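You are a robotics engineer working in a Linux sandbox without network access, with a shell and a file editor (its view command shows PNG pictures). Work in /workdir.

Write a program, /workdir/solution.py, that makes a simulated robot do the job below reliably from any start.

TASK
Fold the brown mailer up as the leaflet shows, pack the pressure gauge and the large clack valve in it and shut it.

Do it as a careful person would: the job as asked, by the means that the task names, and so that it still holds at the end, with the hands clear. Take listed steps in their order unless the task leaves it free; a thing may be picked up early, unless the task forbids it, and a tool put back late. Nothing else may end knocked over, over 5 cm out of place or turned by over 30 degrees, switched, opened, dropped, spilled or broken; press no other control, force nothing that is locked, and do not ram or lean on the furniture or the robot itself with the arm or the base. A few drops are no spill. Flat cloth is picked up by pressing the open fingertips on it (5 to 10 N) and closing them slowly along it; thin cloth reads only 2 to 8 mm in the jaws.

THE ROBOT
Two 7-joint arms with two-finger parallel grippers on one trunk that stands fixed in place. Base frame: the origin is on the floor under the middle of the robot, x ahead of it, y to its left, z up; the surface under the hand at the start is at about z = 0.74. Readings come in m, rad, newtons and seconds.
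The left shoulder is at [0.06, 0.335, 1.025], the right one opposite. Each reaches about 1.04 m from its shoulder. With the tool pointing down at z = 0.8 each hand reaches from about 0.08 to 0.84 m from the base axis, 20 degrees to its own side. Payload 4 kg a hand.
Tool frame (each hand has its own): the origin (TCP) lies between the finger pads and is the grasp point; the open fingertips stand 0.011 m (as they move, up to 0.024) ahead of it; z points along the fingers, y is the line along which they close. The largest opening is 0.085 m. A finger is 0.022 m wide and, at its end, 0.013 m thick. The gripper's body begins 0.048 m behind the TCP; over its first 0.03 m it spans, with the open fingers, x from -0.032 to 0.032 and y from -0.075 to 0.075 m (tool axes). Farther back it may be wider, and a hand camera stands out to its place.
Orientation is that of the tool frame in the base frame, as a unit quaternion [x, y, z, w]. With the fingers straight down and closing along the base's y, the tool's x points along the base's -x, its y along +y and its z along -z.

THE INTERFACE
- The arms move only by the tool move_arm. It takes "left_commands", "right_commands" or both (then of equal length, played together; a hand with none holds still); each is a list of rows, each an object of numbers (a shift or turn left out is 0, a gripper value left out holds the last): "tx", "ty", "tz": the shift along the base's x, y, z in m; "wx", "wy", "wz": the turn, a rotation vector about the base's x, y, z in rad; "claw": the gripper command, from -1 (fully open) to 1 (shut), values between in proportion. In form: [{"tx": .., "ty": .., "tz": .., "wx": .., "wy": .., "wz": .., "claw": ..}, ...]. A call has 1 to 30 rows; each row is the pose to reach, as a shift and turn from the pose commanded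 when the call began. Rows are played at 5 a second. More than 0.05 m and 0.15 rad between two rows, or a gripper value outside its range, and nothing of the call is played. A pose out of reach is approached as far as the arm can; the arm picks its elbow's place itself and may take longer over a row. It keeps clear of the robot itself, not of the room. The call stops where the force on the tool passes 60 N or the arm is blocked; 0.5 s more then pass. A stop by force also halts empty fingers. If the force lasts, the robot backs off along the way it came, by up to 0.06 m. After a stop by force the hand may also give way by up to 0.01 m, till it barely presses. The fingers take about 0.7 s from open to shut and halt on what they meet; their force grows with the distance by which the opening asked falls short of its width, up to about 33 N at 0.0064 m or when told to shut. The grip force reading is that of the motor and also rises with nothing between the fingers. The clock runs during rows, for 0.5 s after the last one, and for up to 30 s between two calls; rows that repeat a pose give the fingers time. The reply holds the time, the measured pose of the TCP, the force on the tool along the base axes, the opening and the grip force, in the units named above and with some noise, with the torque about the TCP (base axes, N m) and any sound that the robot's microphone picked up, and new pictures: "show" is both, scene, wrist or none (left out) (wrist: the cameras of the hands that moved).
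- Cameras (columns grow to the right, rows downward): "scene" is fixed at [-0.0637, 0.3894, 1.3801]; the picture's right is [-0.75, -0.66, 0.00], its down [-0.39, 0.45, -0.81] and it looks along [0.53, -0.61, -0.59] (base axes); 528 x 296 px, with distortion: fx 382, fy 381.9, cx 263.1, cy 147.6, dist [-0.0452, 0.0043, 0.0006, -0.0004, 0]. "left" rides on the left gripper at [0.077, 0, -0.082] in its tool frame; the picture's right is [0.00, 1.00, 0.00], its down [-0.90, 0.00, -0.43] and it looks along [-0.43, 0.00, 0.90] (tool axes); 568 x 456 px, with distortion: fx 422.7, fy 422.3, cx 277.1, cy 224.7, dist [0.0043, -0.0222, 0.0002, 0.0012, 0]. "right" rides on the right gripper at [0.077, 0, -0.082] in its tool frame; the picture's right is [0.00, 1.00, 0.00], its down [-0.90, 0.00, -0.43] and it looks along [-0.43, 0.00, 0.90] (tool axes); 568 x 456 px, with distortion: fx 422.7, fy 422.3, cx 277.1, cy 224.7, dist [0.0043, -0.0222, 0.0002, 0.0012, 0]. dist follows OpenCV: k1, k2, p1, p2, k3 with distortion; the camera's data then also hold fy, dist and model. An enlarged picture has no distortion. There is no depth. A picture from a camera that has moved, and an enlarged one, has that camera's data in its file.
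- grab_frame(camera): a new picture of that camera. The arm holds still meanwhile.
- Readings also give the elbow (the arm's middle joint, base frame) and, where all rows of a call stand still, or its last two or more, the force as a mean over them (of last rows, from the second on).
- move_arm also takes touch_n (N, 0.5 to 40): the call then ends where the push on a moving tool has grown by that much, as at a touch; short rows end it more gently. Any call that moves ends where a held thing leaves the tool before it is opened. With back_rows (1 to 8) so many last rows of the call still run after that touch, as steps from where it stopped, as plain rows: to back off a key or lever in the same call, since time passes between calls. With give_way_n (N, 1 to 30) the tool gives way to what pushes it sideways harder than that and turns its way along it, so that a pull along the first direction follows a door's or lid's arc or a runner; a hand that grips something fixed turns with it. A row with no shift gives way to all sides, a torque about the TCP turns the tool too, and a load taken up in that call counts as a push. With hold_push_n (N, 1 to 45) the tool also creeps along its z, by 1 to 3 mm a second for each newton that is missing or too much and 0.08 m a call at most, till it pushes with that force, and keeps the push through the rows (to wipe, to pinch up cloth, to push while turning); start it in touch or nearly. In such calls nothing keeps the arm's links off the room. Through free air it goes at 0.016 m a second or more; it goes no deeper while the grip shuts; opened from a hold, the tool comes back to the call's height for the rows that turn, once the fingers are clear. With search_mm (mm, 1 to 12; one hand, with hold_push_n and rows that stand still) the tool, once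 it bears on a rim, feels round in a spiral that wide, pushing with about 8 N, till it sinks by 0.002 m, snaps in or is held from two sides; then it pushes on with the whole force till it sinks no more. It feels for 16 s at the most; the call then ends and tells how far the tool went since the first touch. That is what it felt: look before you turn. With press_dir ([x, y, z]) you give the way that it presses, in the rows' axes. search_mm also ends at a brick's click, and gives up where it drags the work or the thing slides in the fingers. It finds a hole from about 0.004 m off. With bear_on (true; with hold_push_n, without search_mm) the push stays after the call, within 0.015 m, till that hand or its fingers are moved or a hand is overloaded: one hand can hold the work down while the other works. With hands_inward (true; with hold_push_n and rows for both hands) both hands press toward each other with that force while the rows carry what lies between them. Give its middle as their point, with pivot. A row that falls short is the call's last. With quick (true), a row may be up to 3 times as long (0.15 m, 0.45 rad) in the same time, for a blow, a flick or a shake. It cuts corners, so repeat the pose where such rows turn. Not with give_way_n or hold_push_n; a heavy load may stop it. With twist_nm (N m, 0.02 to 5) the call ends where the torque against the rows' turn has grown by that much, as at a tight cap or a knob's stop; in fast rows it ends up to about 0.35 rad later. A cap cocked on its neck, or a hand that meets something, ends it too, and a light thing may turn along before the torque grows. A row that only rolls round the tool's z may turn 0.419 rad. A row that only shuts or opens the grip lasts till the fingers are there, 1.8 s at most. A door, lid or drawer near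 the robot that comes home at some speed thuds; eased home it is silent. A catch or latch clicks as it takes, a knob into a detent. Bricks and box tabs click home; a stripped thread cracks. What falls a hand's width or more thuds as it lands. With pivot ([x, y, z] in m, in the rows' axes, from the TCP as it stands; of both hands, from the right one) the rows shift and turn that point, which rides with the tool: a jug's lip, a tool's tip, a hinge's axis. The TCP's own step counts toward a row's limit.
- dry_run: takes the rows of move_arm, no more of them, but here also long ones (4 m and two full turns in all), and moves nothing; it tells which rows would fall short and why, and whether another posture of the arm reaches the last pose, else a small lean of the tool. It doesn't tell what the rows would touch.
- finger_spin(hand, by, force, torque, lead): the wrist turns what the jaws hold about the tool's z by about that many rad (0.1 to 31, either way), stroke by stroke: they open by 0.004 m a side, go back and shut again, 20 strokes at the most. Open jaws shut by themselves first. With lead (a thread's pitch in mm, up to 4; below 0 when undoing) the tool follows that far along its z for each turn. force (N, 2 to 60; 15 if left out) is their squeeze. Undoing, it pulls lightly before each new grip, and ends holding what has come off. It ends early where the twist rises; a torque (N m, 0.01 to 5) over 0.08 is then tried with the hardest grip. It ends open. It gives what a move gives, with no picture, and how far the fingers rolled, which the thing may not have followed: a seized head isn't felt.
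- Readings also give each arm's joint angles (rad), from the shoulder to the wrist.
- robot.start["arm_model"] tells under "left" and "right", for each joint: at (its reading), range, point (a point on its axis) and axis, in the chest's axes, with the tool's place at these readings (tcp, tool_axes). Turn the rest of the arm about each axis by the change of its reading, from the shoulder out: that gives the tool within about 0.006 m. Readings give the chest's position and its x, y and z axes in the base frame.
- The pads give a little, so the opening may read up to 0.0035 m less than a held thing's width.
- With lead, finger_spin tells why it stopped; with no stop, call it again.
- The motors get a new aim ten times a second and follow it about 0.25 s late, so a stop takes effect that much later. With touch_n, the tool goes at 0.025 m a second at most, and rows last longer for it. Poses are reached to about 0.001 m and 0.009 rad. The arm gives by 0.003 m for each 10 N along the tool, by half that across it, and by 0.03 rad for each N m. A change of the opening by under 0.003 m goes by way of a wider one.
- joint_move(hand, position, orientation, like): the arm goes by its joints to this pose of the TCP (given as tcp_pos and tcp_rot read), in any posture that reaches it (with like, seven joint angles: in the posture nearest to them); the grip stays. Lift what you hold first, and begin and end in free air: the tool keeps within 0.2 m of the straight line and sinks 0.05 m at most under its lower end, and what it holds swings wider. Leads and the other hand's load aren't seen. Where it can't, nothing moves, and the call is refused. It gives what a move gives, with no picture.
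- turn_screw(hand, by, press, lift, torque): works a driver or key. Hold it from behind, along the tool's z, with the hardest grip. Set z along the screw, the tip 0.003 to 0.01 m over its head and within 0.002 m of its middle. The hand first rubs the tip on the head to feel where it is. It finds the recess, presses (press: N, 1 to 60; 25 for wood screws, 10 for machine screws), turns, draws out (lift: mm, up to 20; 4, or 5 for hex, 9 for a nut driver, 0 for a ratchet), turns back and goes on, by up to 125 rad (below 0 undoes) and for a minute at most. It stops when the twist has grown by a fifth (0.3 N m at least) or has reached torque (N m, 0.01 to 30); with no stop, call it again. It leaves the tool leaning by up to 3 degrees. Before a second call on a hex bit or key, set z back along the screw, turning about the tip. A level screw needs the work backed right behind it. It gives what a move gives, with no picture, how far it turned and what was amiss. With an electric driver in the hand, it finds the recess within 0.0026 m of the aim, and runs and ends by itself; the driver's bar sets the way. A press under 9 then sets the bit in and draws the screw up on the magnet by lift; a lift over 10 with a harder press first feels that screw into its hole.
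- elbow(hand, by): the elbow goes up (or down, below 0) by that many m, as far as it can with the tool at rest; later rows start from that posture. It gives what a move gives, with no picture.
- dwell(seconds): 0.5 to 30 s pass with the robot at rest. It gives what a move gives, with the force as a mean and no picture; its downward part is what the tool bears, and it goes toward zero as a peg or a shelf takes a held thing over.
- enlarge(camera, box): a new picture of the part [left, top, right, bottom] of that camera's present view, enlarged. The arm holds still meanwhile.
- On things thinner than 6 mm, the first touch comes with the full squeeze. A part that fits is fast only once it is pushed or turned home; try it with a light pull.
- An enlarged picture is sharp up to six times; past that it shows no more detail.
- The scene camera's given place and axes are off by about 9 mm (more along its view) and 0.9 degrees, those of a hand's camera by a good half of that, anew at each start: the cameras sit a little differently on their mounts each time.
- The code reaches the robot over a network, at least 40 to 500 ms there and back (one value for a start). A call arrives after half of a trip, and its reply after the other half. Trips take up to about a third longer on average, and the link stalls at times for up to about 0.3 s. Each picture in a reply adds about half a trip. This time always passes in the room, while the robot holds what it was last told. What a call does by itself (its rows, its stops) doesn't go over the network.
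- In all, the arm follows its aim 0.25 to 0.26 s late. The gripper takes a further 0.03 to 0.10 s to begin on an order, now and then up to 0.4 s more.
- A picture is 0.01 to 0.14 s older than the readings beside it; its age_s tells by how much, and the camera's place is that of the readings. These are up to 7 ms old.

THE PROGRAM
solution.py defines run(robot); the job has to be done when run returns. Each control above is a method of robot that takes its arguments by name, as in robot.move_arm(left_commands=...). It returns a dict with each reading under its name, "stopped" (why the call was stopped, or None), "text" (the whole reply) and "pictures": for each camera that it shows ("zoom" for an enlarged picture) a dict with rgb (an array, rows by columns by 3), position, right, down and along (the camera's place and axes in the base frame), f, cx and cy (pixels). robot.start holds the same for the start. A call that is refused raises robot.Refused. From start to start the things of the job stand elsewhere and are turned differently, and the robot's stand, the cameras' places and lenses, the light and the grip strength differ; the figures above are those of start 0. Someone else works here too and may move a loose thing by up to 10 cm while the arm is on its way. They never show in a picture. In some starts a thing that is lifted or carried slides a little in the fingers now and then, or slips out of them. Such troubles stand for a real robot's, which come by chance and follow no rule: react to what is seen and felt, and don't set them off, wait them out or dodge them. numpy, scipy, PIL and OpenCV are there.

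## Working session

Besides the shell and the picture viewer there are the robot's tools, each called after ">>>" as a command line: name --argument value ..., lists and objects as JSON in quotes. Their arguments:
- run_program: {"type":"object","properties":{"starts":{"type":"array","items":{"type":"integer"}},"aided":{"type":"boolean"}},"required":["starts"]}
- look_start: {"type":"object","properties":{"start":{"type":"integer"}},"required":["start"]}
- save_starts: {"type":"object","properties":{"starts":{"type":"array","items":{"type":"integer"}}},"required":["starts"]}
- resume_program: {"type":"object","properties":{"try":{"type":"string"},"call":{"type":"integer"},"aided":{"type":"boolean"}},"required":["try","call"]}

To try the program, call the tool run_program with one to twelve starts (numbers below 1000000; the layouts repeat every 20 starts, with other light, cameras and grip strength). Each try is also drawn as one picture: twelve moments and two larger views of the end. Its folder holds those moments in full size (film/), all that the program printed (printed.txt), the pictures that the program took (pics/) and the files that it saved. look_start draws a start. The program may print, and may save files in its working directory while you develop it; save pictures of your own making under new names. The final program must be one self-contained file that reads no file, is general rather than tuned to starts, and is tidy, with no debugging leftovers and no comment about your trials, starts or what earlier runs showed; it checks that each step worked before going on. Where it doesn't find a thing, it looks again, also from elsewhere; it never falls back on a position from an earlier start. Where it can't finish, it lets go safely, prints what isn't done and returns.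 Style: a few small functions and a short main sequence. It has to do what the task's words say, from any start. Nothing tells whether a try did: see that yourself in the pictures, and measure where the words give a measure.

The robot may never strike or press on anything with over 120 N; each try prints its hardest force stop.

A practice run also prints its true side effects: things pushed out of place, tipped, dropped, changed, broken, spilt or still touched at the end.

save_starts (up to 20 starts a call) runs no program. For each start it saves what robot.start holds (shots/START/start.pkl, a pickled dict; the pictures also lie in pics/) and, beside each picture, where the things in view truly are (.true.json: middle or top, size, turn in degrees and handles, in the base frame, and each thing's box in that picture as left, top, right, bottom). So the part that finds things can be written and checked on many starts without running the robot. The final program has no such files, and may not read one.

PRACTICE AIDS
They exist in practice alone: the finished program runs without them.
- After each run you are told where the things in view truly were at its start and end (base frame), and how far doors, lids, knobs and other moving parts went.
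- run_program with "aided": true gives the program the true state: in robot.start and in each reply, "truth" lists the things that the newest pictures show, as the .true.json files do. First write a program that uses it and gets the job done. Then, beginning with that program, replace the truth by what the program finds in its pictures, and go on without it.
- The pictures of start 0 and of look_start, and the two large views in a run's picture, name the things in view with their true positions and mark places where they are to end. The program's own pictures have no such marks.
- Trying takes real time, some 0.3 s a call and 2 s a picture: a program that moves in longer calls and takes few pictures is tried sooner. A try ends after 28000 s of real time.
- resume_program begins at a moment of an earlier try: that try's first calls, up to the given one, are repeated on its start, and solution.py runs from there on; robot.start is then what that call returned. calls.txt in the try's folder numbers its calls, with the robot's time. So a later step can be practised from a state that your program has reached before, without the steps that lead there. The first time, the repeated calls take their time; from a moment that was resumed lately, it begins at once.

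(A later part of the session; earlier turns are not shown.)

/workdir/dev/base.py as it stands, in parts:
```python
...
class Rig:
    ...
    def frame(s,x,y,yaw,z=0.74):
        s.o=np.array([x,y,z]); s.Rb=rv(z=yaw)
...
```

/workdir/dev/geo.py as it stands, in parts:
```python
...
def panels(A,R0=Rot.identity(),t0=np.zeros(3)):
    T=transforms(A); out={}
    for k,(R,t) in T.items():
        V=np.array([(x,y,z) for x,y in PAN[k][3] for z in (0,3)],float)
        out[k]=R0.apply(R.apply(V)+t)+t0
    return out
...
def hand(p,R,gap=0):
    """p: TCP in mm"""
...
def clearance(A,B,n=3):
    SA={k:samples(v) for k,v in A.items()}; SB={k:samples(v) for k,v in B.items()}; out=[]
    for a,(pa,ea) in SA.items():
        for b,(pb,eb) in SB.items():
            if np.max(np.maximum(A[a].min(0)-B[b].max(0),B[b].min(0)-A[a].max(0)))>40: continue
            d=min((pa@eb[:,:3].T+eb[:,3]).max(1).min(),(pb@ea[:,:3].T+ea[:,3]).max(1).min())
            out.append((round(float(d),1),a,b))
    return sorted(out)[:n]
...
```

```bash
cd /workdir; cp dev/base.py dev/base_old.py; cat > dev/core.py <<'E'
import numpy as np
from scipy.spatial.transform import Rotation as Rot

HANDS = ('left', 'right')
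SIDE = {'left': -1, 'right': 1}
HAND = {-1: 'left', 1: 'right'}
SHOULDER = {'left': np.array([60., 335, 1025]), 'right': np.array([60., -335, 1025])}
DOWN = Rot.from_quat([0, 1, 0, 0])
UP = np.array([0., 0, 1])


def vec(*a):
    return np.array(a, float)


def unit(v):
    return np.asarray(v, float) / np.linalg.norm(v)


def turn(x=0., y=0., z=0.):
    return Rot.from_rotvec([x, y, z], degrees=True)


def sind(a):
    return np.sin(np.radians(a))


def cosd(a):
    return np.cos(np.radians(a))


def tool(spin=0., lx=0., ly=0.):
    """Tool axes in the box frame. Spin 0 closes along X with the camera in front; the wrist leans toward +X, +Y."""
    return turn(-ly, lx) * turn(z=90 + spin) * DOWN


def tip(gap=0., x=0., y=0., back=0.):
    """A point at the fingers' ends, in tool axes."""
    return vec(x, y, 24 - 13 * (gap / 85) ** 2 - back)


def lean_and_spin(hand, R):
    """Splits an orientation into a lean and a spin that lies within the wrist's range."""
    z = -R.apply(UP)
    axis = np.cross(UP, z)
    lean = axis / max(np.linalg.norm(axis), 1e-9) * np.degrees(np.arccos(np.clip(z[2], -1, 1)))
    spin = (turn(*lean).inv() * R * DOWN.inv()).as_rotvec(degrees=True)[2]
    low = -40 if hand == 'left' else -320
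    return vec(lean[0], lean[1], (spin - low) % 360 + low)


class Arms:
    """Moves points of the tools along paths given in a frame on the table (mm, degrees)."""

    def __init__(self, robot):
        self.robot, self.reply = robot, robot.start
        self.origin, self.axes = vec(0, 0, 740), turn(z=-90)
        self.aim = {h: self.measured(h) for h in HANDS}

    def set_frame(self, x, y, yaw):
        self.origin, self.axes = vec(x, y, self.origin[2]), turn(z=yaw)

    def measured(self, hand):
        return 1000 * vec(*self.reply[hand + '_tcp_pos']), Rot.from_quat(self.reply[hand + '_tcp_rot'])

    def gap(self, hand):
        return 1000 * self.reply[hand + '_finger_gap']

    def force(self, hand):
        return self.axes.inv().apply(self.reply[hand + '_ft_force'])

    def where(self, hand, point=tip(), aimed=False):
        p, R = self.aim[hand] if aimed else self.measured(hand)
        return self.axes.inv().apply(p + R.apply(point) - self.origin), self.axes.inv() * R

    def steps(self, hand, poses, point, pace):
        """Cuts a path into rows: poses of the TCP in the base frame."""
        p0, R0 = self.aim[hand]
        a, q0, rows = p0 + R0.apply(point), lean_and_spin(hand, R0), []
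        for p, R in poses:
            b, q1 = self.origin + self.axes.apply(p), lean_and_spin(hand, self.axes * R)
            n = int(max(np.linalg.norm(b - a) / pace, np.linalg.norm(q1 - q0) / 8, 0.5)) + 1
            for k in np.arange(1, n + 1) / n:
                q = q0 + (q1 - q0) * k
                Rk = turn(q[0], q[1]) * turn(z=q[2]) * DOWN
                rows.append((a + (b - a) * k - Rk.apply(point), Rk))
            a, q0 = b, q1
        return rows

    def play(self, rows, gaps, **options):
        """Plays rows for one or both hands; False if they were stopped or fell short."""
        count = max(map(len, rows.values()))
        rows = {h: r + r[-1:] * (count - len(r)) for h, r in rows.items()}
        for first in range(0, count, 30):
            commands = {}
            for h in rows:
                p0, R0 = self.aim[h]
                claw = {} if gaps.get(h) is None else {'claw': float(np.clip(1 - gaps[h] / 42.5, -1, 1))}
                commands[h + '_commands'] = [
                    dict(zip(('tx', 'ty', 'tz', 'wx', 'wy', 'wz'),
                             map(float, [*(p - p0) / 1000, *(R * R0.inv()).as_rotvec()])), **claw)
                    for p, R in rows[h][first:first + 30]]
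            self.reply = self.robot.move_arm(**commands, **options)
            self.trace(commands, options)
            ok = not self.reply['stopped']
            for h in rows:
                self.aim[h] = rows[h][first:first + 30][-1]
                ok = ok and ('hold_push_n' in options or 'out of reach' not in self.reply['text'])
            if not ok or 'hold_push_n' in options:
                self.aim.update({h: self.measured(h) for h in rows})
            if not ok:
                return False
        return True

    def trace(self, commands, options):
        pass

    def path(self, hand, poses, point=tip(), gap=None, pace=40., press=None, **options):
        if press is not None:
            options.update(hold_push_n=float(np.linalg.norm(press)), press_dir=list(self.axes.apply(unit(press))))
        return self.play({hand: self.steps(hand, poses, point, pace)}, {hand: gap}, **options)

    def go(self, hand, p, R=None, point=tip(), rest=0, **options):
        R = self.where(hand, aimed=True)[1] if R is None else R
        return self.path(hand, [(vec(*p), R)] * (1 + rest), point, **options)

    def shift(self, hand, d, **options):
        return self.go(hand, self.where(hand, aimed=True)[0] + d, **options)
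E
cat > dev/dbg.py <<'E'

import pickle
np.set_printoptions(precision=1, suppress=True, linewidth=160)
SHORT={'front wall':'F','back wall':'B','lid':'L','tuck flap':'T'}
for sd in ('left','right'):
    for k,v in {'front ear':'fe','back ear':'be','outer wall':'o','wall top':'t','inner wall':'i','lid wing':'w'}.items(): SHORT[sd+' '+k]=sd[0]+v
class Dbg(Arms):
    def __init__(s,robot):
        super().__init__(robot); s.log=[]; s.A={}; s.bp=(np.zeros(3),0,0); s.calls=0; s.things={}; s.absorb()
    def absorb(s):
        for x in s.reply.get('truth') or []:
            s.things[x['name']]=x
            if x['name'][13:] in SHORT: s.A[SHORT[x['name'][13:]]]=x['now']
    def trace(s,commands,options):
        s.calls+=1; s.absorb()
        extra=[l for l in s.reply['text'].split('\n') if l and not l.startswith(('time','left_','right_','chest','left joints','right joints','stopped in','hardest press','stops so far','pictures'))]
        if extra: print('   TEXT',' '.join(extra)[:230])
        if s.reply['stopped']: print('   stopped:',s.reply['stopped'][:75])
    def say(s,tag,h=None,point=tip(),keys=None):
        s.absorb()
        t='%s t%.0f c%d'%(tag,s.reply['time'],s.calls)
        for k in ([h] if h else HANDS):
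            t+=' %s %.0f,%.0f,%.1f f %.1f,%.1f,%.1f'%(k[0],*s.where(k,point)[0],*s.force(k))
        x=s.things.get('brown mailer')
        if x: s.bp=(s.axes.inv().apply(1000*vec(*x['centre'])-s.origin)-[0,0,1.3],(x['yaw']-s.axes.as_euler('zyx',degrees=True)[0]+180)%360-180,x['tilt'])
        e=dict(n=len(s.log),tag=tag,A=dict(s.A),pos=s.bp[0],yaw=s.bp[1])
        for k in HANDS:
            p,R=s.where(k,vec(0,0,0)); e[k]=(p/1000,R.as_quat(),s.gap(k)/1000); e[k+'_q']=s.reply[k+'_joint angles']
        s.log.append(e); pickle.dump(s.log,open('log.pkl','wb'))
        print('#%d'%e['n'],t,'|',' '.join('%s=%.0f'%(k,v) for k,v in sorted(s.A.items()) if (k in keys.split() if keys else abs(v)>1.5)),'box %.0f,%.0f,%.0f/%.0f/%d'%(*s.bp[0],s.bp[1],s.bp[2]))
    def true_frame(s):
        s.absorb()
        P={'front wall':(0,-51.5),'back wall':(0,51.5),'left outer wall':(-84,0),'right outer wall':(84,0)}
        A=[];B=[];yaw=None
        for x in s.reply['truth']:
            if x['name']=='brown mailer': A.append((0,0));B.append(x['centre'][:2]); yaw=x['yaw']
            n=x['name'][13:]
            if n in P: A+=[P[n]];B+=[x['pivot'][:2]]
            if n=='lid' and abs(s.A.get('B',0))<1: A+=[(0,112)];B+=[x['pivot'][:2]]
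            for k,sg in (('left',-1),('right',1)):
                if n==k+' inner wall' and abs(s.A.get(k[0]+'o',0))<1: A+=[(sg*151,0)];B+=[x['pivot'][:2]]
        A=np.array(A)@[1,1j];B=1000*np.array(B)@[1,1j]
        r=np.sum((B-B.mean())*np.conj(A-A.mean()))+(1e4*np.exp(1j*np.radians(yaw)) if yaw is not None else 0); r/=abs(r); c=B.mean()-r*A.mean()
        s.set_frame(c.real,c.imag,np.degrees(np.angle(r))); print('   frame %.1f %.1f %.1f n%d'%(c.real,c.imag,np.degrees(np.angle(r)),len(A)))
    def zoom(s,p=(0,0,40),half=160):
        c=s.scene if hasattr(s,'scene') else s.robot.grab_frame(camera='scene')['pictures']['scene']; s.scene=c
        d=(s.origin+s.axes.apply(p))/1000-c['position']; z=d@c['along']
        u,v=c['cx']+c['f']*(d@c['right'])/z,c['cy']+c['f']*(d@c['down'])/z; w=c['f']*half/1000/z; h=w*296/528
        u=np.clip(u,w,528-w); v=np.clip(v,h,296-h)
        return s.robot.enlarge(camera='scene',box=[int(u-w),int(v-h),int(u+w),int(v+h)])
    def joints(s,h): print('   q',h,np.round(s.reply[h+'_joint angles'],2).tolist())
E
cat > dev/mk.sh <<'E'
#!/bin/bash
cd /workdir; cat dev/core.py dev/dbg.py "$@" > solution.py; python3 -m py_compile solution.py
E
chmod +x dev/mk.sh
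cat > dev/f1.py <<'E'
def run(robot):
    g=Dbg(robot); g.true_frame()
    for h in HANDS: print(h,[ (np.round(j['range'],2).tolist()) for j in robot.start['arm_model'][h]['joints']] if 'joints' in robot.start['arm_model'][h] else list(robot.start['arm_model'][h]))
    h='right'; P=tip(85)
    g.go('left',[-300,0,300],tool(0))
    g.go(h,[0,30,120],tool(-60),P,gap=85); g.go(h,[0,30,10],None,P); g.say('above',h,P)
    g.go(h,[0,30,0],None,P,touch_n=3); g.say('touch',h,P)
    for n in (6,12):
        g.shift(h,[0,0,0],rest=3,press=[0,0,-n]); g.say('press %d'%n,h,P)
        p,R=g.where(h,P,True)
        g.go(h,p+[-10,-40,0],R,P,pace=10,press=[0,0,-n]); g.say('drag',h,P)
    for a in (30,-30,0):
        p,R=g.where(h,P,True)
        g.go(h,p,turn(z=a)*R,P,press=[0,0,-10]); g.say('turn %d'%a,h,P)
    g.shift(h,[0,0,60]); g.say('up',h,P)
    g.true_frame()
    g.go(h,[0,30,200],tool(0))
    g.go(h,[200,-30,200],tool(0))
    h='left'; R=tool(90,-45)
    g.go(h,[-128,0,100],R,P); g.joints(h)
    for comp in (0,0.3):
        g.go(h,[-128,0,8],R,P); g.go(h,[-128,0,0],R,P,touch_n=3); g.say('touch',h,P)
        d=g.axes.inv().apply(SHOULDER[h]-g.measured(h)[0])*[1,1,0]
        g.shift(h,[0,0,0],rest=6,press=30*unit(unit(d)*comp-UP),bear_on=True); g.say('hold %.1f'%comp,h,P)
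        g.reply=robot.dwell(seconds=10); g.say('  10s',h,P)
        g.shift(h,[0,0,20]); g.say('  up',h,P)
E
dev/mk.sh dev/f1.py
```

```text
(no output)
```

>>> run_program --starts '[10]' --aided true

```text
start 10: the program ran to its end; ended at 57 s after 25 calls; force stops 0; side effects: none; picture: runs/018_start10/film.png
truly, at the start (base frame, m): brown mailer middle [0.492, -0.15, 0.741], turned -96.0 degrees; pressure gauge middle [0.338, 0.173, 0.748], turned 37.0 degrees; brown mailer inside top [0.496, -0.151, 0.743], turned -96.0 degrees; large clack valve middle [0.559, 0.204, 0.749], turned -147.0 degrees; brown mailer back wall middle [0.574, -0.158, 0.741], turned to -0.0 degrees (shut 90.0, open 0.0); whistle bowl middle [0.577, 0.395, 0.799], turned -90.0 degrees; brown mailer right outer wall middle [0.481, -0.264, 0.741], turned to -0.0 degrees (shut 90.0, open 0.0); brown mailer right back ear middle [0.562, -0.26, 0.741], turned to 0.0 degrees (shut 90.0, open 0.0); whistle disc middle [0.509, 0.393, 0.758], turned -90.0 degrees; brown mailer front wall middle [0.411, -0.142, 0.741], turned to 0.0 degrees (shut 90.0, open 0.0); brown mailer right wall top middle [0.478, -0.298, 0.741], turned to -0.0 degrees (shut 90.0, open 0.0); brown mailer right front ear middle [0.402, -0.244, 0.741], turned to -0.0 degrees (shut 90.0, open 0.0); brown mailer right inner wall middle [0.474, -0.33, 0.741], turned to -0.0 degrees (shut 90.0, open 0.0); brown mailer left inner wall middle [0.51, 0.03, 0.741], turned to -0.0 degrees (shut 90.0, open 0.0); brown mailer lid middle [0.654, -0.166, 0.741], turned to -0.0 degrees (shut 90.0, open 0.0); brown mailer right lid wing middle [0.645, -0.26, 0.741], turned to 0.0 degrees (shut 90.0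, open 0.0)
truly, at the end (base frame, m): brown mailer middle [0.446, -0.125, 0.742], turned -94.0 degrees; brown mailer inside top [0.45, -0.125, 0.743], turned -94.0 degrees; large clack valve middle [0.559, 0.204, 0.749], turned -147.0 degrees; brown mailer left wall top middle [0.455, 0.022, 0.742], turned to 1.3 degrees (shut 90.0, open 0.0); brown mailer left outer wall middle [0.453, -0.011, 0.742], turned to -0.0 degrees (shut 90.0, open 0.0); brown mailer left inner wall middle [0.457, 0.055, 0.742], turned to -0.0 degrees (shut 90.0, open 0.0); brown mailer left front ear middle [0.372, -0.018, 0.742], turned to 0.0 degrees (shut 90.0, open 0.0); brown mailer left back ear middle [0.533, -0.028, 0.742], turned to 0.3 degrees (shut 90.0, open 0.0); brown mailer front wall middle [0.365, -0.12, 0.742], turned to 0.2 degrees (shut 90.0, open 0.0); brown mailer back wall middle [0.528, -0.13, 0.742], turned to 0.0 degrees (shut 90.0, open 0.0); brown mailer left lid wing middle [0.614, -0.041, 0.742], turned to 0.2 degrees (shut 90.0, open 0.0); brown mailer lid middle [0.608, -0.135, 0.742], turned to -0.0 degrees (shut 90.0, open 0.0); brown mailer right inner wall middle [0.435, -0.306, 0.742], turned to -0.0 degrees (shut 90.0, open 0.0); brown mailer right wall top middle [0.437, -0.273, 0.742], turned to -0.0 degrees (shut 90.0, open 0.0); brown mailer right outer wall middle [0.439, -0.239, 0.742], turned to 0.0 degrees (shut 90.0, open 0.0); brown mailer right front ear middle [0.359, -0.222, 0.742], turned to 0.3 degrees (shut 90.0, open 0.0)
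truly, parts that move: brown mailer back wall turns from 90 (shut) to 0 (open) degrees: -0 at the start, -0 to -0 on the way, 0 at the end; brown mailer right outer wall turns from 90 (shut) to 0 (open) degrees: -0 at the start, -0 to 0.1 on the way, 0 at the end; brown mailer right back ear turns from 90 (shut) to 0 (open) degrees: 0 at the start, 0 to 0.3 on the way, 0.3 at the end; brown mailer front wall turns from 90 (shut) to 0 (open) degrees: 0 at the start, 0 to 0.2 on the way, 0.2 at the end; brown mailer right wall top turns from 90 (shut) to 0 (open) degrees: -0 at the start, -0 to -0 on the way, -0 at the end; brown mailer right front ear turns from 90 (shut) to 0 (open) degrees: -0 at the start, -0 to 0.3 on the way, 0.3 at the end; brown mailer right inner wall turns from 90 (shut) to 0 (open) degrees: -0 at the start, -0 to -0 on the way, -0 at the end; brown mailer left inner wall turns from 90 (shut) to 0 (open) degrees: -0 at the start, -0 to -0 on the way, -0 at the end
   frame 492.1 -150.0 -95.7 n7
left ['at', 'range', 'point', 'axis', 'slides', 'tcp', 'tool_axes']
right ['at', 'range', 'point', 'axis', 'slides', 'tcp', 'tool_axes']
#0 above t5 c3 r 0,29,9.4 f 0.2,0.6,-0.1 |  box -0,-0,-0/-0/0
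   stopped: stopped in row 1 (right hand): the force on the tool changed by as much as 
#1 touch t6 c4 r 0,30,2.8 f 0.5,-0.8,1.2 |  box -0,-0,-0/-0/0
#2 press 6 t8 c5 r 0,30,2.6 f 1.2,-2.5,5.9 |  box -0,-0,-0/-0/0
#3 drag t10 c6 r -9,-8,2.3 f 0.8,2.5,5.7 |  box -8,-21,-0/1/0
#4 press 12 t11 c7 r -10,-8,2.1 f 2.7,1.2,11.2 |  box -8,-21,-0/1/0
#5 drag t13 c8 r -19,-44,1.7 f 2.9,4.9,12.6 |  box -19,-44,-0/1/0
#6 turn 30 t14 c9 r -21,-48,1.7 f 0.1,1.5,8.1 |  box -20,-46,-0/2/0
#7 turn -30 t16 c10 r -23,-49,1.6 f -2.1,-0.1,10.2 |  box -19,-46,-0/2/0
#8 turn 0 t17 c11 r -23,-49,1.4 f -3.1,-0.7,9.7 |  box -19,-46,-0/2/0
#9 up t18 c12 r -20,-50,56.4 f -0.2,0.3,-0.3 |  box -19,-46,1/2/0
   frame 447.7 -127.1 -93.9 n7
   q left [-0.37, 1.02, -1.02, 1.91, 0.15, 0.34, 1.24]
   stopped: stopped in row 1 (left hand): the force on the tool changed by as much as w
#10 touch t28 c17 l -127,1,10.3 f -0.7,-0.6,3.7 |  box -0,0,-0/-0/0
#11 hold 0.0 t30 c18 l -127,1,9.6 f -3.9,-2.0,29.1 |  box -0,0,1/-0/0
#12   10s t40 c18 l -127,1,9.6 f -3.7,-1.5,29.8 |  box -0,0,1/-0/0
#13   up t41 c19 l -128,0,15.3 f -0.4,-0.5,-0.9 |  box -0,0,1/-0/0
   stopped: stopped in row 1 (left hand): the force on the tool changed by as much as w
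#14 touch t43 c21 l -128,1,10.4 f -1.1,0.9,3.3 |  box -0,0,1/-0/0
#15 hold 0.3 t45 c22 l -128,1,9.9 f 1.3,2.6,31.1 |  box -0,0,1/-0/0
#16   10s t56 c22 l -128,1,9.9 f 0.4,2.0,30.2 |  box -0,0,1/-0/0
#17   up t57 c23 l -131,-4,14.0 f 0.6,-0.7,-0.3 |  box -2,-2,1/-0/0
```

```bash
cd /workdir
cat > dev/chk.py <<'E'
import sys; sys.path.insert(0,'dev')
from geo import hand,panels,clearance,render,scene,grid
from core import *
def H(p,R,gap=0,point=None):
    point=tip(gap) if point is None else point
    return hand(vec(*p)-R.apply(point),R,gap)
def sub(d,drop): return {k:v for k,v in d.items() if not k.startswith(drop)}
E
cat > dev/t2.py <<'E'
from chk import *
for sp,lx,ly in [(-90,25,0),(-90,35,0),(-90,45,0),(-270,35,0),(-270,45,0),(-90,35,-15),(0,25,0),(0,30,-20),(-60,35,-10)]:
    R=tool(sp,lx,ly); o=[]
    for B in (77,92):
        worst=(99,)
        for ph in (-35,-15,0,20,45,70,100,130):
            r=36
            p=[81.5+r*cosd(ph),55-r*sind(ph),17]
            A=dict(F=77,B=B,rfe=85,rbe=max(0,ph+20))
            h=H(p,R); P=panels(A)
            c=clearance(sub(h,('pad','back')),P,1)+clearance({k:v for k,v in h.items() if k[:3] in('pad','bac')},sub(P,('rbe','ro','base')),1)
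            worst=min(worst,(*min(c),ph))
        o.append(worst)
    print(sp,lx,ly,o)
E
python3 dev/t2.py
```

```text
-90 25 0 [(-4.6, 'link+', 'rw', 100), (-13.6, 'palm', 'rw', 100)]
-90 35 0 [(0.0, 'link+', 'rw', 100), (-14.0, 'palm', 'rw', 130)]
-90 45 0 [(3.0, 'palm', 'rw', 130), (-0.1, 'knuckle+', 'rw', 130)]
-270 35 0 [(0.0, 'link-', 'rw', 100), (-14.0, 'palm', 'rw', 130)]
-270 45 0 [(3.0, 'palm', 'rw', 130), (-0.1, 'knuckle-', 'rw', 130)]
-90 35 -15 [(-6.7, 'link+', 'rw', 130), (-4.1, 'link-', 'rfe', 130)]
0 25 0 [(-6.9, 'link+', 'rw', -35), (-10.3, 'body', 'rw', 130)]
0 30 -20 [(4.1, 'knuckle+', 'rbe', -35), (-1.7, 'link+', 'rw', -35)]
-60 35 -10 [(-7.0, 'link+', 'rw', 45), (-4.2, 'palm', 'rw', 130)]
```

```bash
cd /workdir; cat > dev/steps.py <<'E'

def both(g, poses, gaps={}, point=tip(), pace=40., **o):
    rows={h:g.steps(h,p,point,pace) for h,p in poses.items()}
    return g.play(rows,gaps,**o)

def cage_move(g, goal):
    """goal: x,y,yaw in base frame"""
    x,y=g.origin[:2]; yaw=g.axes.as_euler('zyx',degrees=True)[0]
    pins={'right':vec(144,-70,0),'left':vec(-144,70,0)}
    R=turn(z=-90)*tool(0); spin={'right':turn(z=-30)*R,'left':turn(z=30)*R}
    def at(t,z):
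        o=vec(x,y,0)+t*vec(goal[0]-x,goal[1]-y,0); a=turn(z=yaw+t*(goal[2]-yaw))
        return {h:(o+a.apply(pins[h])+[0,0,z],spin[h]) for h in HANDS}
    g.set_frame(0,0,0)
    both(g,{h:[at(0,100)[h],at(0,15)[h]] for h in HANDS},{h:0 for h in HANDS})
    n=int(max(np.hypot(goal[0]-x,goal[1]-y)/15,abs(goal[2]-yaw)/5))+1
    both(g,{h:[at(0,0.5)[h]]*2+[at(t,0.5)[h] for t in np.arange(1,n+1)/n] for h in HANDS})
    both(g,{h:[at(1,100)[h]] for h in HANDS})

def hold_flap(g,s):
    h=HAND[s]; R=tool(-90*s,45*s); P=tip(85)
    g.path(h,[(vec(s*150,0,120),R),(vec(s*128,0,18),R)],P,gap=85)
    g.go(h,[s*128,0,4],R,P,touch_n=3)
    g.shift(h,[0,0,0],rest=5,press=[0,0,-35],bear_on=True)

def on_panel(hinge,out,r,a,under=1.5):
    """point on the outer face of a panel r from its hinge, raised by a"""
    out=vec(*out)
    return vec(*hinge)+[0,0,1.5]+r*(out*cosd(a)+UP*sind(a))+under*(out*sind(a)-UP*cosd(a))

def front_wall(g):
    h='right'; R=tool(0); P=tip(x=-11); X=-55
    g.path(h,[(vec(X,-118,80),R),(vec(X,-118,8),R)],P,gap=0)
    g.go(h,[X,-116,-0.3],R,P,rest=1); g.say('down',h,P)
    g.shift(h,[0,0,0],rest=3,press=[0,14,0]); g.say('edge',h,P); g.say('   ','left',tip(85))
    g.shift(h,[0,0,24],pace=3,press=[0,14,0]); g.say('lifted',h,P)
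    p=g.where(h,P)[0]
    if g.A['F']<20: return False
    g.path(h,[(vec(X,-45,24),R),(on_panel((X,-51.5,0),(0,-1,0),42,122),R)],P,pace=12); g.say('122',h,P)
    g.go(h,on_panel((X,-51.5,0),(0,-1,0),42,141),R,P,touch_n=4); g.say('stop',h,P)
    g.path(h,[(on_panel((X,-51.5,0),(0,-1,0),42,110),R),(vec(X,-80,40),R),(vec(X,-85,90),R)],P,pace=15); g.say('off',h,P)
    return True

def back_wall(g):
    h='right'; R=tool(0); P=tip(x=11); X=-30
    g.path(h,[(vec(X,-60,100),R),(vec(X+60,100,100),R),(vec(X,270,60),R),(vec(X,270,8),R)],P,gap=0)
    g.go(h,[X,268,-0.3],R,P,rest=1); g.say('down',h,P)
    g.shift(h,[0,0,0],rest=5,press=[0,-5,0]); g.say('edge',h,P)
    for i in range(3):
        g.shift(h,[0,-3-5*i,25],pace=4,press=[0,-5,0]); g.say('lifted',h,P)
    if g.A['B']<15: return False
    def at(a):
        if a>90: return on_panel((X,51.5,0),(0,1,0),190,a)
        return on_panel((X,51.5,0),(0,1,0),212,a)-UP*np.interp(a,[30,75],[2,22])
    a0=np.degrees(np.arccos((g.where(h,P)[0][1]-51.5)/212))
    for lo,hi in ((a0+3,60),(65,100),(105,130),(132,140)):
        g.path(h,[(at(a),R) for a in np.linspace(lo,hi,8)],P); g.say('to %d'%hi,h,P)
    g.path(h,[(at(a),R) for a in np.arange(130,60,-6)]+[(at(64)+[0,0,50],R)],P); g.say('off',h,P)
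    return True

def ear(g,s,e):
    h=HAND[s]; R=tool(-90*s,45*s); r=35
    at=lambda a,r=r,z=17:(vec(s*(81.5+r*cosd(a)),e*(55-r*sind(a)),z),R)
    g.path(h,[(vec(s*170,e*90,70),R),(vec(s*112,e*85,17),R)],gap=0); g.say('behind',h)
    for lo,hi in ((-30,20),(30,70),(80,130)):
        g.path(h,[at(a) for a in np.arange(lo,hi+1,10)]); g.say('  %d'%hi,h)
    g.path(h,[at(a) for a in np.arange(120,40,-15)]+[(vec(s*140,e*25,30),R),(vec(s*175,e*25,70),R)]); g.say('off',h)
E
cat > dev/f2.py <<'E'
def run(robot):
    g=Dbg(robot); g.true_frame()
    robot.grab_frame(camera='scene')
    cage_move(g,(410,-110,-90)); g.true_frame()
    g.go('right',[100,-30,200],tool(0)); g.reply=robot.move_arm(right_commands=[{}],show='both'); g.true_frame()
    hold_flap(g,-1); g.say('hold','left',tip(85)); g.true_frame()
    if not front_wall(g): return
    g.true_frame()
    if not back_wall(g): return
    g.go('right',[200,150,250],tool(-45,20)); g.true_frame()
    g.go('right',[220,0,120],tool(-90,45)); g.zoom()
    ear(g,1,-1); ear(g,1,1); g.zoom()
E
dev/mk.sh dev/steps.py dev/f2.py
```

```text
(no output)
```

>>> run_program --starts '[10]' --aided true

```text
start 10: the program ran to its end; ended at 23 s after 13 calls; force stops 0; side effects: mailer front is still touched; mailer left side is still touched; picture: runs/019_start10/film.png
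truly, at the start (base frame, m): brown mailer middle [0.492, -0.15, 0.741], turned -96.0 degrees; pressure gauge middle [0.338, 0.173, 0.748], turned 37.0 degrees; brown mailer inside top [0.496, -0.151, 0.743], turned -96.0 degrees; large clack valve middle [0.559, 0.204, 0.749], turned -147.0 degrees; brown mailer back wall middle [0.574, -0.158, 0.741], turned to -0.0 degrees (shut 90.0, open 0.0); whistle bowl middle [0.577, 0.395, 0.799], turned -90.0 degrees; brown mailer right outer wall middle [0.481, -0.264, 0.741], turned to -0.0 degrees (shut 90.0, open 0.0); brown mailer right back ear middle [0.562, -0.26, 0.741], turned to 0.0 degrees (shut 90.0, open 0.0); whistle disc middle [0.509, 0.393, 0.758], turned -90.0 degrees; brown mailer front wall middle [0.411, -0.142, 0.741], turned to 0.0 degrees (shut 90.0, open 0.0); brown mailer right wall top middle [0.478, -0.298, 0.741], turned to -0.0 degrees (shut 90.0, open 0.0); brown mailer right front ear middle [0.402, -0.244, 0.741], turned to -0.0 degrees (shut 90.0, open 0.0); brown mailer right inner wall middle [0.474, -0.33, 0.741], turned to -0.0 degrees (shut 90.0, open 0.0); brown mailer left inner wall middle [0.51, 0.03, 0.741], turned to -0.0 degrees (shut 90.0, open 0.0); brown mailer lid middle [0.654, -0.166, 0.741], turned to -0.0 degrees (shut 90.0, open 0.0); brown mailer right lid wing middle [0.645, -0.26, 0.741], turned to 0.0 degrees (shut 90.0, open 0.0)
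truly, at the end (base frame, m): brown mailer middle [0.433, -0.121, 0.742], turned -88.0 degrees; pressure gauge middle [0.338, 0.173, 0.748], turned 37.0 degrees; brown mailer inside top [0.437, -0.121, 0.743], turned -88.0 degrees; large clack valve middle [0.559, 0.204, 0.749], turned -147.0 degrees; brown mailer left wall top middle [0.428, 0.026, 0.741], turned to 1.6 degrees (shut 90.0, open 0.0); brown mailer left outer wall middle [0.43, -0.007, 0.741], turned to 0.1 degrees (shut 90.0, open 0.0); brown mailer left inner wall middle [0.427, 0.059, 0.742], turned to 0.1 degrees (shut 90.0, open 0.0); brown mailer left front ear middle [0.351, -0.021, 0.751], turned to 0.0 degrees (shut 90.0, open 0.0); brown mailer front wall middle [0.353, -0.124, 0.752], turned to 19.7 degrees (shut 90.0, open 0.0); brown mailer left back ear middle [0.51, -0.016, 0.742], turned to 0.2 degrees (shut 90.0, open 0.0); brown mailer back wall middle [0.515, -0.119, 0.742], turned to -0.0 degrees (shut 90.0, open 0.0); brown mailer right front ear middle [0.358, -0.226, 0.752], turned to 0.0 degrees (shut 90.0, open 0.0); brown mailer left lid wing middle [0.593, -0.022, 0.742], turned to 0.2 degrees (shut 90.0, open 0.0); brown mailer right outer wall middle [0.437, -0.235, 0.742], turned to 0.0 degrees (shut 90.0, open 0.0); brown mailer lid middle [0.596, -0.116, 0.742], turned to 0.0 degrees (shut 90.0, open 0.0); brown mailer right wall top middle [0.438, -0.269, 0.742], turned to 0.0 degrees (shut 90.0, open 0.0)
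truly, parts that move: brown mailer back wall turns from 90 (shut) to 0 (open) degrees: -0 at the start, -0 to -0 on the way, -0 at the end; brown mailer right outer wall turns from 90 (shut) to 0 (open) degrees: -0 at the start, -0 to -0 on the way, 0 at the end; brown mailer right back ear turns from 90 (shut) to 0 (open) degrees: 0 at the start, 0 to 0 on the way, 0 at the end; brown mailer front wall turns from 90 (shut) to 0 (open) degrees: 0 at the start, -0.1 to 19.7 on the way, 19.7 at the end; brown mailer right wall top turns from 90 (shut) to 0 (open) degrees: -0 at the start, -0 to -0 on the way, 0 at the end; brown mailer right front ear turns from 90 (shut) to 0 (open) degrees: -0 at the start, -0.1 to -0 on the way, 0 at the end; brown mailer right inner wall turns from 90 (shut) to 0 (open) degrees: -0 at the start, -0 to -0 on the way, 0 at the end; brown mailer left inner wall turns from 90 (shut) to 0 (open) degrees: -0 at the start, -0 to 0.1 on the way, 0.1 at the end
   frame 492.1 -150.0 -95.7 n7
   frame 427.9 -121.0 -89.2 n7
   frame 427.9 -121.0 -89.2 n7
   stopped: stopped in row 1 (left hand): the force on the tool changed by as much as w
#0 hold t16 c7 l -127,-0,9.8 f -3.8,-3.2,34.1 | lt=2 box -0,0,1/0/0
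   frame 427.8 -121.2 -89.3 n7
#1 down t19 c9 r -55,-117,0.0 f -0.1,0.1,2.9 | lt=2 box -0,0,1/0/0
#2 edge t20 c10 r -54,-112,-0.0 f -0.3,-12.5,6.0 | lt=2 box -0,1,1/0/0
#3     t20 c10 l -127,0,9.8 f -3.9,-2.0,33.2 | lt=2 box -0,1,1/0/0
#4 lifted t23 c11 r -53,-105,20.6 f 2.5,-9.5,-0.6 | F=20 lt=2 box -0,5,1/1/0
```

```bash
cd /workdir; sed -i 's/g.shift(h,\[0,0,24\],pace=3,press=\[0,14,0\])/g.shift(h,[0,6,32],pace=6,press=[0,13,0])/; s/g.shift(h,\[0,0,0\],rest=3,press=\[0,14,0\])/g.shift(h,[0,0,0],rest=2,press=[0,13,0])/; s/vec(X,-45,24)/vec(X,-45,28)/; s/42,141/42,150/' dev/steps.py; sed -i "s/if g.A\['F'\]<20/if g.A['F']<17/" dev/steps.py; dev/mk.sh dev/steps.py dev/f2.py; cat runs/019*/calls.txt | cut -c1-100
```

```text
1 0.2 s grab_frame
2 2.9 s move_arm
3 5.4 s move_arm
4 6.7 s move_arm
5 8.1 s move_arm
6 9.0 s move_arm
7 12.5 s move_arm
8 13.8 s move_arm
9 15.6 s move_arm
10 17.9 s move_arm
11 19.0 s move_arm
12 20.4 s move_arm
13 22.9 s move_arm
```

>>> run_program --starts '[10]' --aided true

```text
start 10: the program ran to its end; ended at 23 s after 13 calls; force stops 0; side effects: mailer left side is still touched; picture: runs/020_start10/film.png
truly, at the start (base frame, m): brown mailer middle [0.492, -0.15, 0.741], turned -96.0 degrees; pressure gauge middle [0.338, 0.173, 0.748], turned 37.0 degrees; brown mailer inside top [0.496, -0.151, 0.743], turned -96.0 degrees; large clack valve middle [0.559, 0.204, 0.749], turned -147.0 degrees; brown mailer back wall middle [0.574, -0.158, 0.741], turned to -0.0 degrees (shut 90.0, open 0.0); whistle bowl middle [0.577, 0.395, 0.799], turned -90.0 degrees; brown mailer right outer wall middle [0.481, -0.264, 0.741], turned to -0.0 degrees (shut 90.0, open 0.0); brown mailer right back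 ear middle [0.562, -0.26, 0.741], turned to 0.0 degrees (shut 90.0, open 0.0); whistle disc middle [0.509, 0.393, 0.758], turned -90.0 degrees; brown mailer front wall middle [0.411, -0.142, 0.741], turned to 0.0 degrees (shut 90.0, open 0.0); brown mailer right wall top middle [0.478, -0.298, 0.741], turned to -0.0 degrees (shut 90.0, open 0.0); brown mailer right front ear middle [0.402, -0.244, 0.741], turned to -0.0 degrees (shut 90.0, open 0.0); brown mailer right inner wall middle [0.474, -0.33, 0.741], turned to -0.0 degrees (shut 90.0, open 0.0); brown mailer left inner wall middle [0.51, 0.03, 0.741], turned to -0.0 degrees (shut 90.0, open 0.0); brown mailer lid middle [0.654, -0.166, 0.741], turned to -0.0 degrees (shut 90.0, open 0.0); brown mailer right lid wing middle [0.645, -0.26, 0.741], turned to 0.0 degrees (shut 90.0, open 0.0)
truly, at the end (base frame, m): brown mailer middle [0.432, -0.122, 0.742], turned -88.0 degrees; brown mailer inside top [0.436, -0.122, 0.743], turned -88.0 degrees; large clack valve middle [0.559, 0.204, 0.749], turned -147.0 degrees; brown mailer left wall top middle [0.427, 0.026, 0.741], turned to 1.6 degrees (shut 90.0, open 0.0); brown mailer left outer wall middle [0.428, -0.008, 0.741], turned to -0.2 degrees (shut 90.0, open 0.0); brown mailer left inner wall middle [0.426, 0.059, 0.742], turned to 0.1 degrees (shut 90.0, open 0.0); brown mailer left front ear middle [0.348, -0.022, 0.743], turned to 0.0 degrees (shut 90.0, open 0.0); brown mailer front wall middle [0.35, -0.124, 0.743], turned to 2.1 degrees (shut 90.0, open 0.0); brown mailer left back ear middle [0.509, -0.017, 0.742], turned to 0.1 degrees (shut 90.0, open 0.0); brown mailer back wall middle [0.514, -0.119, 0.742], turned to -0.0 degrees (shut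 90.0, open 0.0); brown mailer left lid wing middle [0.591, -0.022, 0.742], turned to 0.1 degrees (shut 90.0, open 0.0); brown mailer right front ear middle [0.354, -0.227, 0.743], turned to -0.0 degrees (shut 90.0, open 0.0); brown mailer right outer wall middle [0.435, -0.236, 0.742], turned to 0.0 degrees (shut 90.0, open 0.0); brown mailer lid middle [0.594, -0.117, 0.742], turned to 0.0 degrees (shut 90.0, open 0.0); brown mailer right wall top middle [0.436, -0.269, 0.742], turned to 0.0 degrees (shut 90.0, open 0.0); brown mailer right back ear middle [0.515, -0.222, 0.742], turned to 0.0 degrees (shut 90.0, open 0.0)
truly, parts that move: brown mailer back wall turns from 90 (shut) to 0 (open) degrees: -0 at the start, -0 to -0 on the way, -0 at the end; brown mailer right outer wall turns from 90 (shut) to 0 (open) degrees: -0 at the start, -0 to -0 on the way, 0 at the end; brown mailer right back ear turns from 90 (shut) to 0 (open) degrees: 0 at the start, 0 to 0 on the way, 0 at the end; brown mailer front wall turns from 90 (shut) to 0 (open) degrees: 0 at the start, -0.1 to 2.1 on the way, 2.1 at the end; brown mailer right wall top turns from 90 (shut) to 0 (open) degrees: -0 at the start, -0 to -0 on the way, 0 at the end; brown mailer right front ear turns from 90 (shut) to 0 (open) degrees: -0 at the start, -0.1 to -0 on the way, -0 at the end; brown mailer right inner wall turns from 90 (shut) to 0 (open) degrees: -0 at the start, -0 to -0 on the way, 0 at the end; brown mailer left inner wall turns from 90 (shut) to 0 (open) degrees: -0 at the start, -0 to 0.1 on the way, 0.1 at the end
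   frame 492.1 -150.0 -95.7 n7
   frame 427.9 -121.1 -89.0 n7
   frame 427.9 -121.1 -89.0 n7
   stopped: stopped in row 1 (left hand): the force on the tool changed by as much as w
#0 hold t16 c7 l -127,-0,9.8 f -4.7,-3.1,34.0 | lt=2 box -0,0,1/-0/0
   frame 428.0 -121.1 -89.0 n7
#1 down t20 c9 r -55,-116,-0.0 f 0.3,-1.1,4.1 | lt=2 box -0,0,1/-0/0
#2 edge t21 c10 r -55,-112,-0.0 f -0.1,-9.5,5.1 | lt=2 box -0,0,1/-0/0
#3     t21 c10 l -127,-0,9.8 f -4.7,-2.9,34.2 | lt=2 box -0,0,1/-0/0
#4 lifted t23 c11 r -54,-98,30.5 f 0.6,0.1,0.4 | F=2 lt=2 box 1,4,1/1/0
```

```bash
cd /workdir; cat > dev/f3.py <<'E'
def run(robot):
    g=Dbg(robot); g.true_frame()
    h='right'; X=-55
    g.go(h,[X,-125,60],tool(0),gap=0)
    for name,R,P,gap in (('side',tool(0),tip(x=-11),0),('side+3',tool(0,0,3),tip(x=-11),0),('back',tool(-90),tip(y=7.5),0)):
      for N,pace in ((8,1.5),(13,1.5),(13,3),(13,6),(18,3)):
        g.true_frame()
        g.go(h,[X,-117,8],R,P,gap=gap); g.go(h,[X,-115,0],R,P,rest=1)
        g.shift(h,[0,0,0],rest=4,press=[0,N,0]); p0=g.where(h,P)[0]; f0=g.force(h)
        g.shift(h,[0,0,12],pace=pace,press=[0,N,0]); p=g.where(h,P)[0]; g.absorb(); F=g.A['F']; f1=g.force(h)
        g.reply=robot.dwell(seconds=2); g.absorb()
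        x=g.things['brown mailer']; b=g.axes.inv().apply(1000*vec(*x['centre'])-g.origin)
        print('R',name,N,pace,'z0 %.1f y0 %.1f'%(p0[2],p0[1]),f0,'z %.1f edge %.1f -> %.1f'%(p[2],60*sind(F),60*sind(g.A['F'])),f1,'box %.0f'%b[1])
        g.shift(h,[0,-10,0])
E
dev/mk.sh dev/steps.py dev/f3.py
```

```text
(no output)
```

>>> resume_program --try "020_start10" --call 9 --aided true

```text
start 10: the program ran to its end; ended at 158 s after 91 calls; force stops 0; side effects: mailer left side is still touched; picture: runs/021_start10/film.png
truly, at the start (base frame, m): brown mailer middle [0.492, -0.15, 0.741], turned -96.0 degrees; pressure gauge middle [0.338, 0.173, 0.748], turned 37.0 degrees; brown mailer inside top [0.496, -0.151, 0.743], turned -96.0 degrees; large clack valve middle [0.559, 0.204, 0.749], turned -147.0 degrees; brown mailer back wall middle [0.574, -0.158, 0.741], turned to -0.0 degrees (shut 90.0, open 0.0); whistle bowl middle [0.577, 0.395, 0.799], turned -90.0 degrees; brown mailer right outer wall middle [0.481, -0.264, 0.741], turned to -0.0 degrees (shut 90.0, open 0.0); brown mailer right back ear middle [0.562, -0.26, 0.741], turned to 0.0 degrees (shut 90.0, open 0.0); whistle disc middle [0.509, 0.393, 0.758], turned -90.0 degrees; brown mailer front wall middle [0.411, -0.142, 0.741], turned to 0.0 degrees (shut 90.0, open 0.0); brown mailer right wall top middle [0.478, -0.298, 0.741], turned to -0.0 degrees (shut 90.0, open 0.0); brown mailer right front ear middle [0.402, -0.244, 0.741], turned to -0.0 degrees (shut 90.0, open 0.0); brown mailer right inner wall middle [0.474, -0.33, 0.741], turned to -0.0 degrees (shut 90.0, open 0.0); brown mailer left inner wall middle [0.51, 0.03, 0.741], turned to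 -0.0 degrees (shut 90.0, open 0.0); brown mailer lid middle [0.654, -0.166, 0.741], turned to -0.0 degrees (shut 90.0, open 0.0); brown mailer right lid wing middle [0.645, -0.26, 0.741], turned to 0.0 degrees (shut 90.0, open 0.0)
truly, at the end (base frame, m): brown mailer middle [0.442, -0.121, 0.742], turned -86.0 degrees; brown mailer inside top [0.446, -0.12, 0.743], turned -86.0 degrees; large clack valve middle [0.559, 0.204, 0.749], turned -147.0 degrees; brown mailer left wall top middle [0.433, 0.027, 0.741], turned to 1.7 degrees (shut 90.0, open 0.0); brown mailer left outer wall middle [0.435, -0.007, 0.741], turned to -0.2 degrees (shut 90.0, open 0.0); brown mailer left inner wall middle [0.43, 0.06, 0.742], turned to 0.0 degrees (shut 90.0, open 0.0); brown mailer left front ear middle [0.355, -0.024, 0.742], turned to 0.0 degrees (shut 90.0, open 0.0); brown mailer front wall middle [0.361, -0.126, 0.742], turned to 0.0 degrees (shut 90.0, open 0.0); brown mailer left back ear middle [0.516, -0.013, 0.742], turned to 0.1 degrees (shut 90.0, open 0.0); brown mailer back wall middle [0.524, -0.115, 0.742], turned to -0.0 degrees (shut 90.0, open 0.0); brown mailer right front ear middle [0.369, -0.228, 0.742], turned to 0.0 degrees (shut 90.0, open 0.0); brown mailer left lid wing middle [0.598, -0.016, 0.742], turned to 0.1 degrees (shut 90.0, open 0.0); brown mailer right outer wall middle [0.45, -0.234, 0.742], turned to -0.0 degrees (shut 90.0, open 0.0); brown mailer lid middle [0.604, -0.11, 0.742], turned to -0.0 degrees (shut 90.0, open 0.0); brown mailer right wall top middle [0.452, -0.268, 0.742], turned to 0.0 degrees (shut 90.0, open 0.0); brown mailer right back ear middle [0.529, -0.218, 0.742], turned to 0.0 degrees (shut 90.0, open 0.0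)
truly, parts that move: brown mailer back wall turns from 90 (shut) to 0 (open) degrees: -0 at the start, -0 to -0 on the way, -0 at the end; brown mailer right outer wall turns from 90 (shut) to 0 (open) degrees: -0 at the start, -0 to -0 on the way, -0 at the end; brown mailer right back ear turns from 90 (shut) to 0 (open) degrees: 0 at the start, 0 to 0 on the way, 0 at the end; brown mailer front wall turns from 90 (shut) to 0 (open) degrees: 0 at the start, -0.1 to 9.5 on the way, 0 at the end; brown mailer right wall top turns from 90 (shut) to 0 (open) degrees: -0 at the start, -0 to -0 on the way, 0 at the end; brown mailer right front ear turns from 90 (shut) to 0 (open) degrees: -0 at the start, -0.1 to -0 on the way, 0 at the end; brown mailer right inner wall turns from 90 (shut) to 0 (open) degrees: -0 at the start, -0 to -0 on the way, 0 at the end; brown mailer left inner wall turns from 90 (shut) to 0 (open) degrees: -0 at the start, -0 to 0.1 on the way, 0 at the end
   frame 428.4 -121.2 -88.9 n7
   frame 428.4 -121.2 -88.9 n7
R side 8 1.5 z0 -0.1 y0 -112.5 [-1.  -8.4  4.5] z 9.7 edge 9.7 -> 9.9 [-0.1 -7.9 -1.6] box 2
   frame 429.8 -121.5 -88.7 n7
R side 13 1.5 z0 2.9 y0 -97.2 [ 0.6 -2.3  6.7] z 13.3 edge 0.0 -> 0.0 [ 0.5  1.  -0.1] box 0
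   frame 429.8 -121.7 -88.6 n7
R side 13 3 z0 -0.1 y0 -111.2 [  0.8 -11.1   4.2] z 9.3 edge 9.5 -> 9.8 [  2.1 -10.6  -0.4] box 4
   frame 433.8 -121.7 -87.8 n7
R side 13 6 z0 3.2 y0 -87.2 [-0.3 -0.4  2.5] z 14.9 edge 0.0 -> 0.0 [ 0.1 -0.  -0.8] box 0
   frame 433.8 -121.9 -87.9 n7
R side 18 3 z0 0.1 y0 -110.1 [  2.3 -15.1   4.8] z 8.6 edge 8.6 -> 8.7 [  3.9 -13.8  -0.5] box 8
   frame 442.3 -120.2 -85.8 n7
R side+3 8 1.5 z0 2.8 y0 -88.8 [ 0.2 -0.4  1. ] z 14.7 edge 0.0 -> 0.0 [-0.1  0.9 -0.9] box -0
   frame 441.7 -120.4 -86.2 n7
R side+3 13 1.5 z0 0.1 y0 -112.6 [  0.6 -12.3   4.7] z 9.8 edge 9.7 -> 9.8 [  1.1 -12.3  -1.8] box 1
   frame 443.0 -120.2 -85.9 n7
R side+3 13 3 z0 2.8 y0 -90.2 [ 0.5 -1.   2. ] z 14.2 edge 0.0 -> 0.0 [-0.1 -0.1  0.3] box -0
   frame 442.9 -120.2 -85.9 n7
R side+3 13 6 z0 0.2 y0 -112.4 [  1.  -11.8   4. ] z 10.1 edge 9.8 -> 9.9 [  0.2 -10.6  -1.9] box 1
   frame 443.7 -120.1 -85.7 n7
R side+3 18 3 z0 2.7 y0 -86.6 [-0.7 -2.1  3.2] z 13.9 edge 0.0 -> 0.0 [-0.2  0.9  0.2] box -1
   frame 443.0 -120.2 -85.9 n7
R back 8 1.5 z0 2.1 y0 -109.0 [ 0.  -3.8  6.7] z 11.7 edge 0.0 -> 0.0 [-0.3  0.3 -0.3] box -0
   frame 442.7 -120.5 -86.1 n7
R back 13 1.5 z0 2.6 y0 -102.0 [-0.4 -4.6  9. ] z 11.9 edge 0.0 -> 0.0 [ 0.7 -0.5  0.3] box 0
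   frame 442.7 -120.5 -86.1 n7
R back 13 3 z0 2.7 y0 -101.3 [ 0.3 -3.6  8.6] z 12.0 edge 0.0 -> 0.0 [-0.5  0.7 -0.2] box -1
   frame 442.5 -120.6 -86.1 n7
R back 13 6 z0 2.4 y0 -102.3 [ 0.2 -4.4  7.7] z 11.7 edge 0.0 -> 0.0 [-0.9  0.2  0.1] box -1
   frame 442.5 -120.6 -86.1 n7
R back 18 3 z0 2.7 y0 -96.4 [-0.1 -4.3  7.5] z 11.9 edge 0.0 -> 0.0 [-0.8  0.7  0.5] box -1
```

```bash
cd /workdir
python3 - <<'E'
import re
s=open('/workdir/dev/steps.py').read()
i=s.index('def front_wall'); j=s.index('def ear(')
new='''def hold_floor(g,x,y,n=45):
    h='left'; R=tool(0,-32); P=tip(y=-7.5)
    g.path(h,[(vec(x-30,y,110),R),(vec(x,y,12),R)],P,gap=0)
    g.go(h,[x,y,-1],R,P,touch_n=3)
    g.shift(h,[0,0,0],rest=5,press=[0,0,-n],bear_on=True); g.say('hold',h,P)

def front_wall(g):
    h='right'; R=tool(0); P=tip(x=-11); X=-22
    g.path(h,[(vec(X,-120,80),R),(vec(X,-120,8),R)],P,gap=0)
    g.path(h,[(vec(X,-120,0),R)]*2+[(vec(X,-113,0),R)],P); g.say('down',h,P)
    g.shift(h,[0,0,0],rest=3,press=[0,17,0]); g.say('edge',h,P)
    g.shift(h,[0,0,28],pace=3.5,press=[0,17,0]); g.say('lifted',h,P)
    if g.A['F']<17: return False
    R=tool(0,15); X=20
    g.path(h,[(vec(X,-45,28),R),(on_panel((X,-51.5,0),(0,-1,0),42,122),R)],P,pace=12); g.say('122',h,P)
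    g.go(h,on_panel((X,-51.5,0),(0,-1,0),42,150),R,P,touch_n=4); g.say('stop',h,P)
    g.path(h,[(on_panel((X,-51.5,0),(0,-1,0),42,110),R),(vec(X,-80,40),R),(vec(X,-85,90),R)],P,pace=15); g.say('off',h,P)
    return True

def back_wall(g):
    """spin -90: closes along Y, camera toward -X"""
    h='right'; X=20; R=tool(-90,0,3); G=85
    P=tip(G,y=G/2)
    g.path(h,[(vec(X+60,60,130),R),(vec(X,272,80),R),(vec(X,272,8),R)],P,gap=G)
    g.path(h,[(vec(X,272,0.3),R)]*2+[(vec(X,266,0.3),R)],P); g.say('down',h,P)
    g.shift(h,[0,0,0],rest=3,press=[0,-9,0]); g.say('edge',h,P)
    for i in range(4):
        a=8*i+4
        g.shift(h,[0,-20*sind(a),20*cosd(a)],pace=5,press=[0,-9*cosd(a),-9*sind(a)]); g.say('lifted',h,P)
'''
open('/workdir/dev/steps.py','w').write(s[:i]+new+'\n'+s[j:])
E
cat > dev/f2.py <<'E'
def run(robot):
    g=Dbg(robot); g.true_frame()
    cage_move(g,(390,-110,-90)); g.true_frame()
    g.go('right',[100,-30,200],tool(0)); g.reply=robot.move_arm(right_commands=[{}],show='both'); g.true_frame()
    hold_floor(g,-22,25); g.true_frame()
    if not front_wall(g): return
    g.shift('left',[-20,0,40]); g.true_frame()
    hold_floor(g,0,-25); g.true_frame()
    if not back_wall(g): return
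E
dev/mk.sh dev/steps.py dev/f2.py; python3 -c "
import sys; sys.path.insert(0,'dev')
from core import *
print(tool(-90).apply([0,1,0]), tool(0).apply([0,1,0]), tool(0).apply([1,0,0]),tool(90).apply([0,1,0]))"
```

```text
[0. 1. 0.] [-1.00000000e+00  2.22044605e-16  0.00000000e+00] [-2.22044605e-16 -1.00000000e+00  0.00000000e+00] [-1.2246468e-16 -1.0000000e+00  0.0000000e+00]
```

```bash
cd /workdir; sed -i 's/P=tip(y=-7.5)/P=tip(y=7.5)/' dev/steps.py; dev/mk.sh dev/steps.py dev/f2.py
```

```text
(no output)
```

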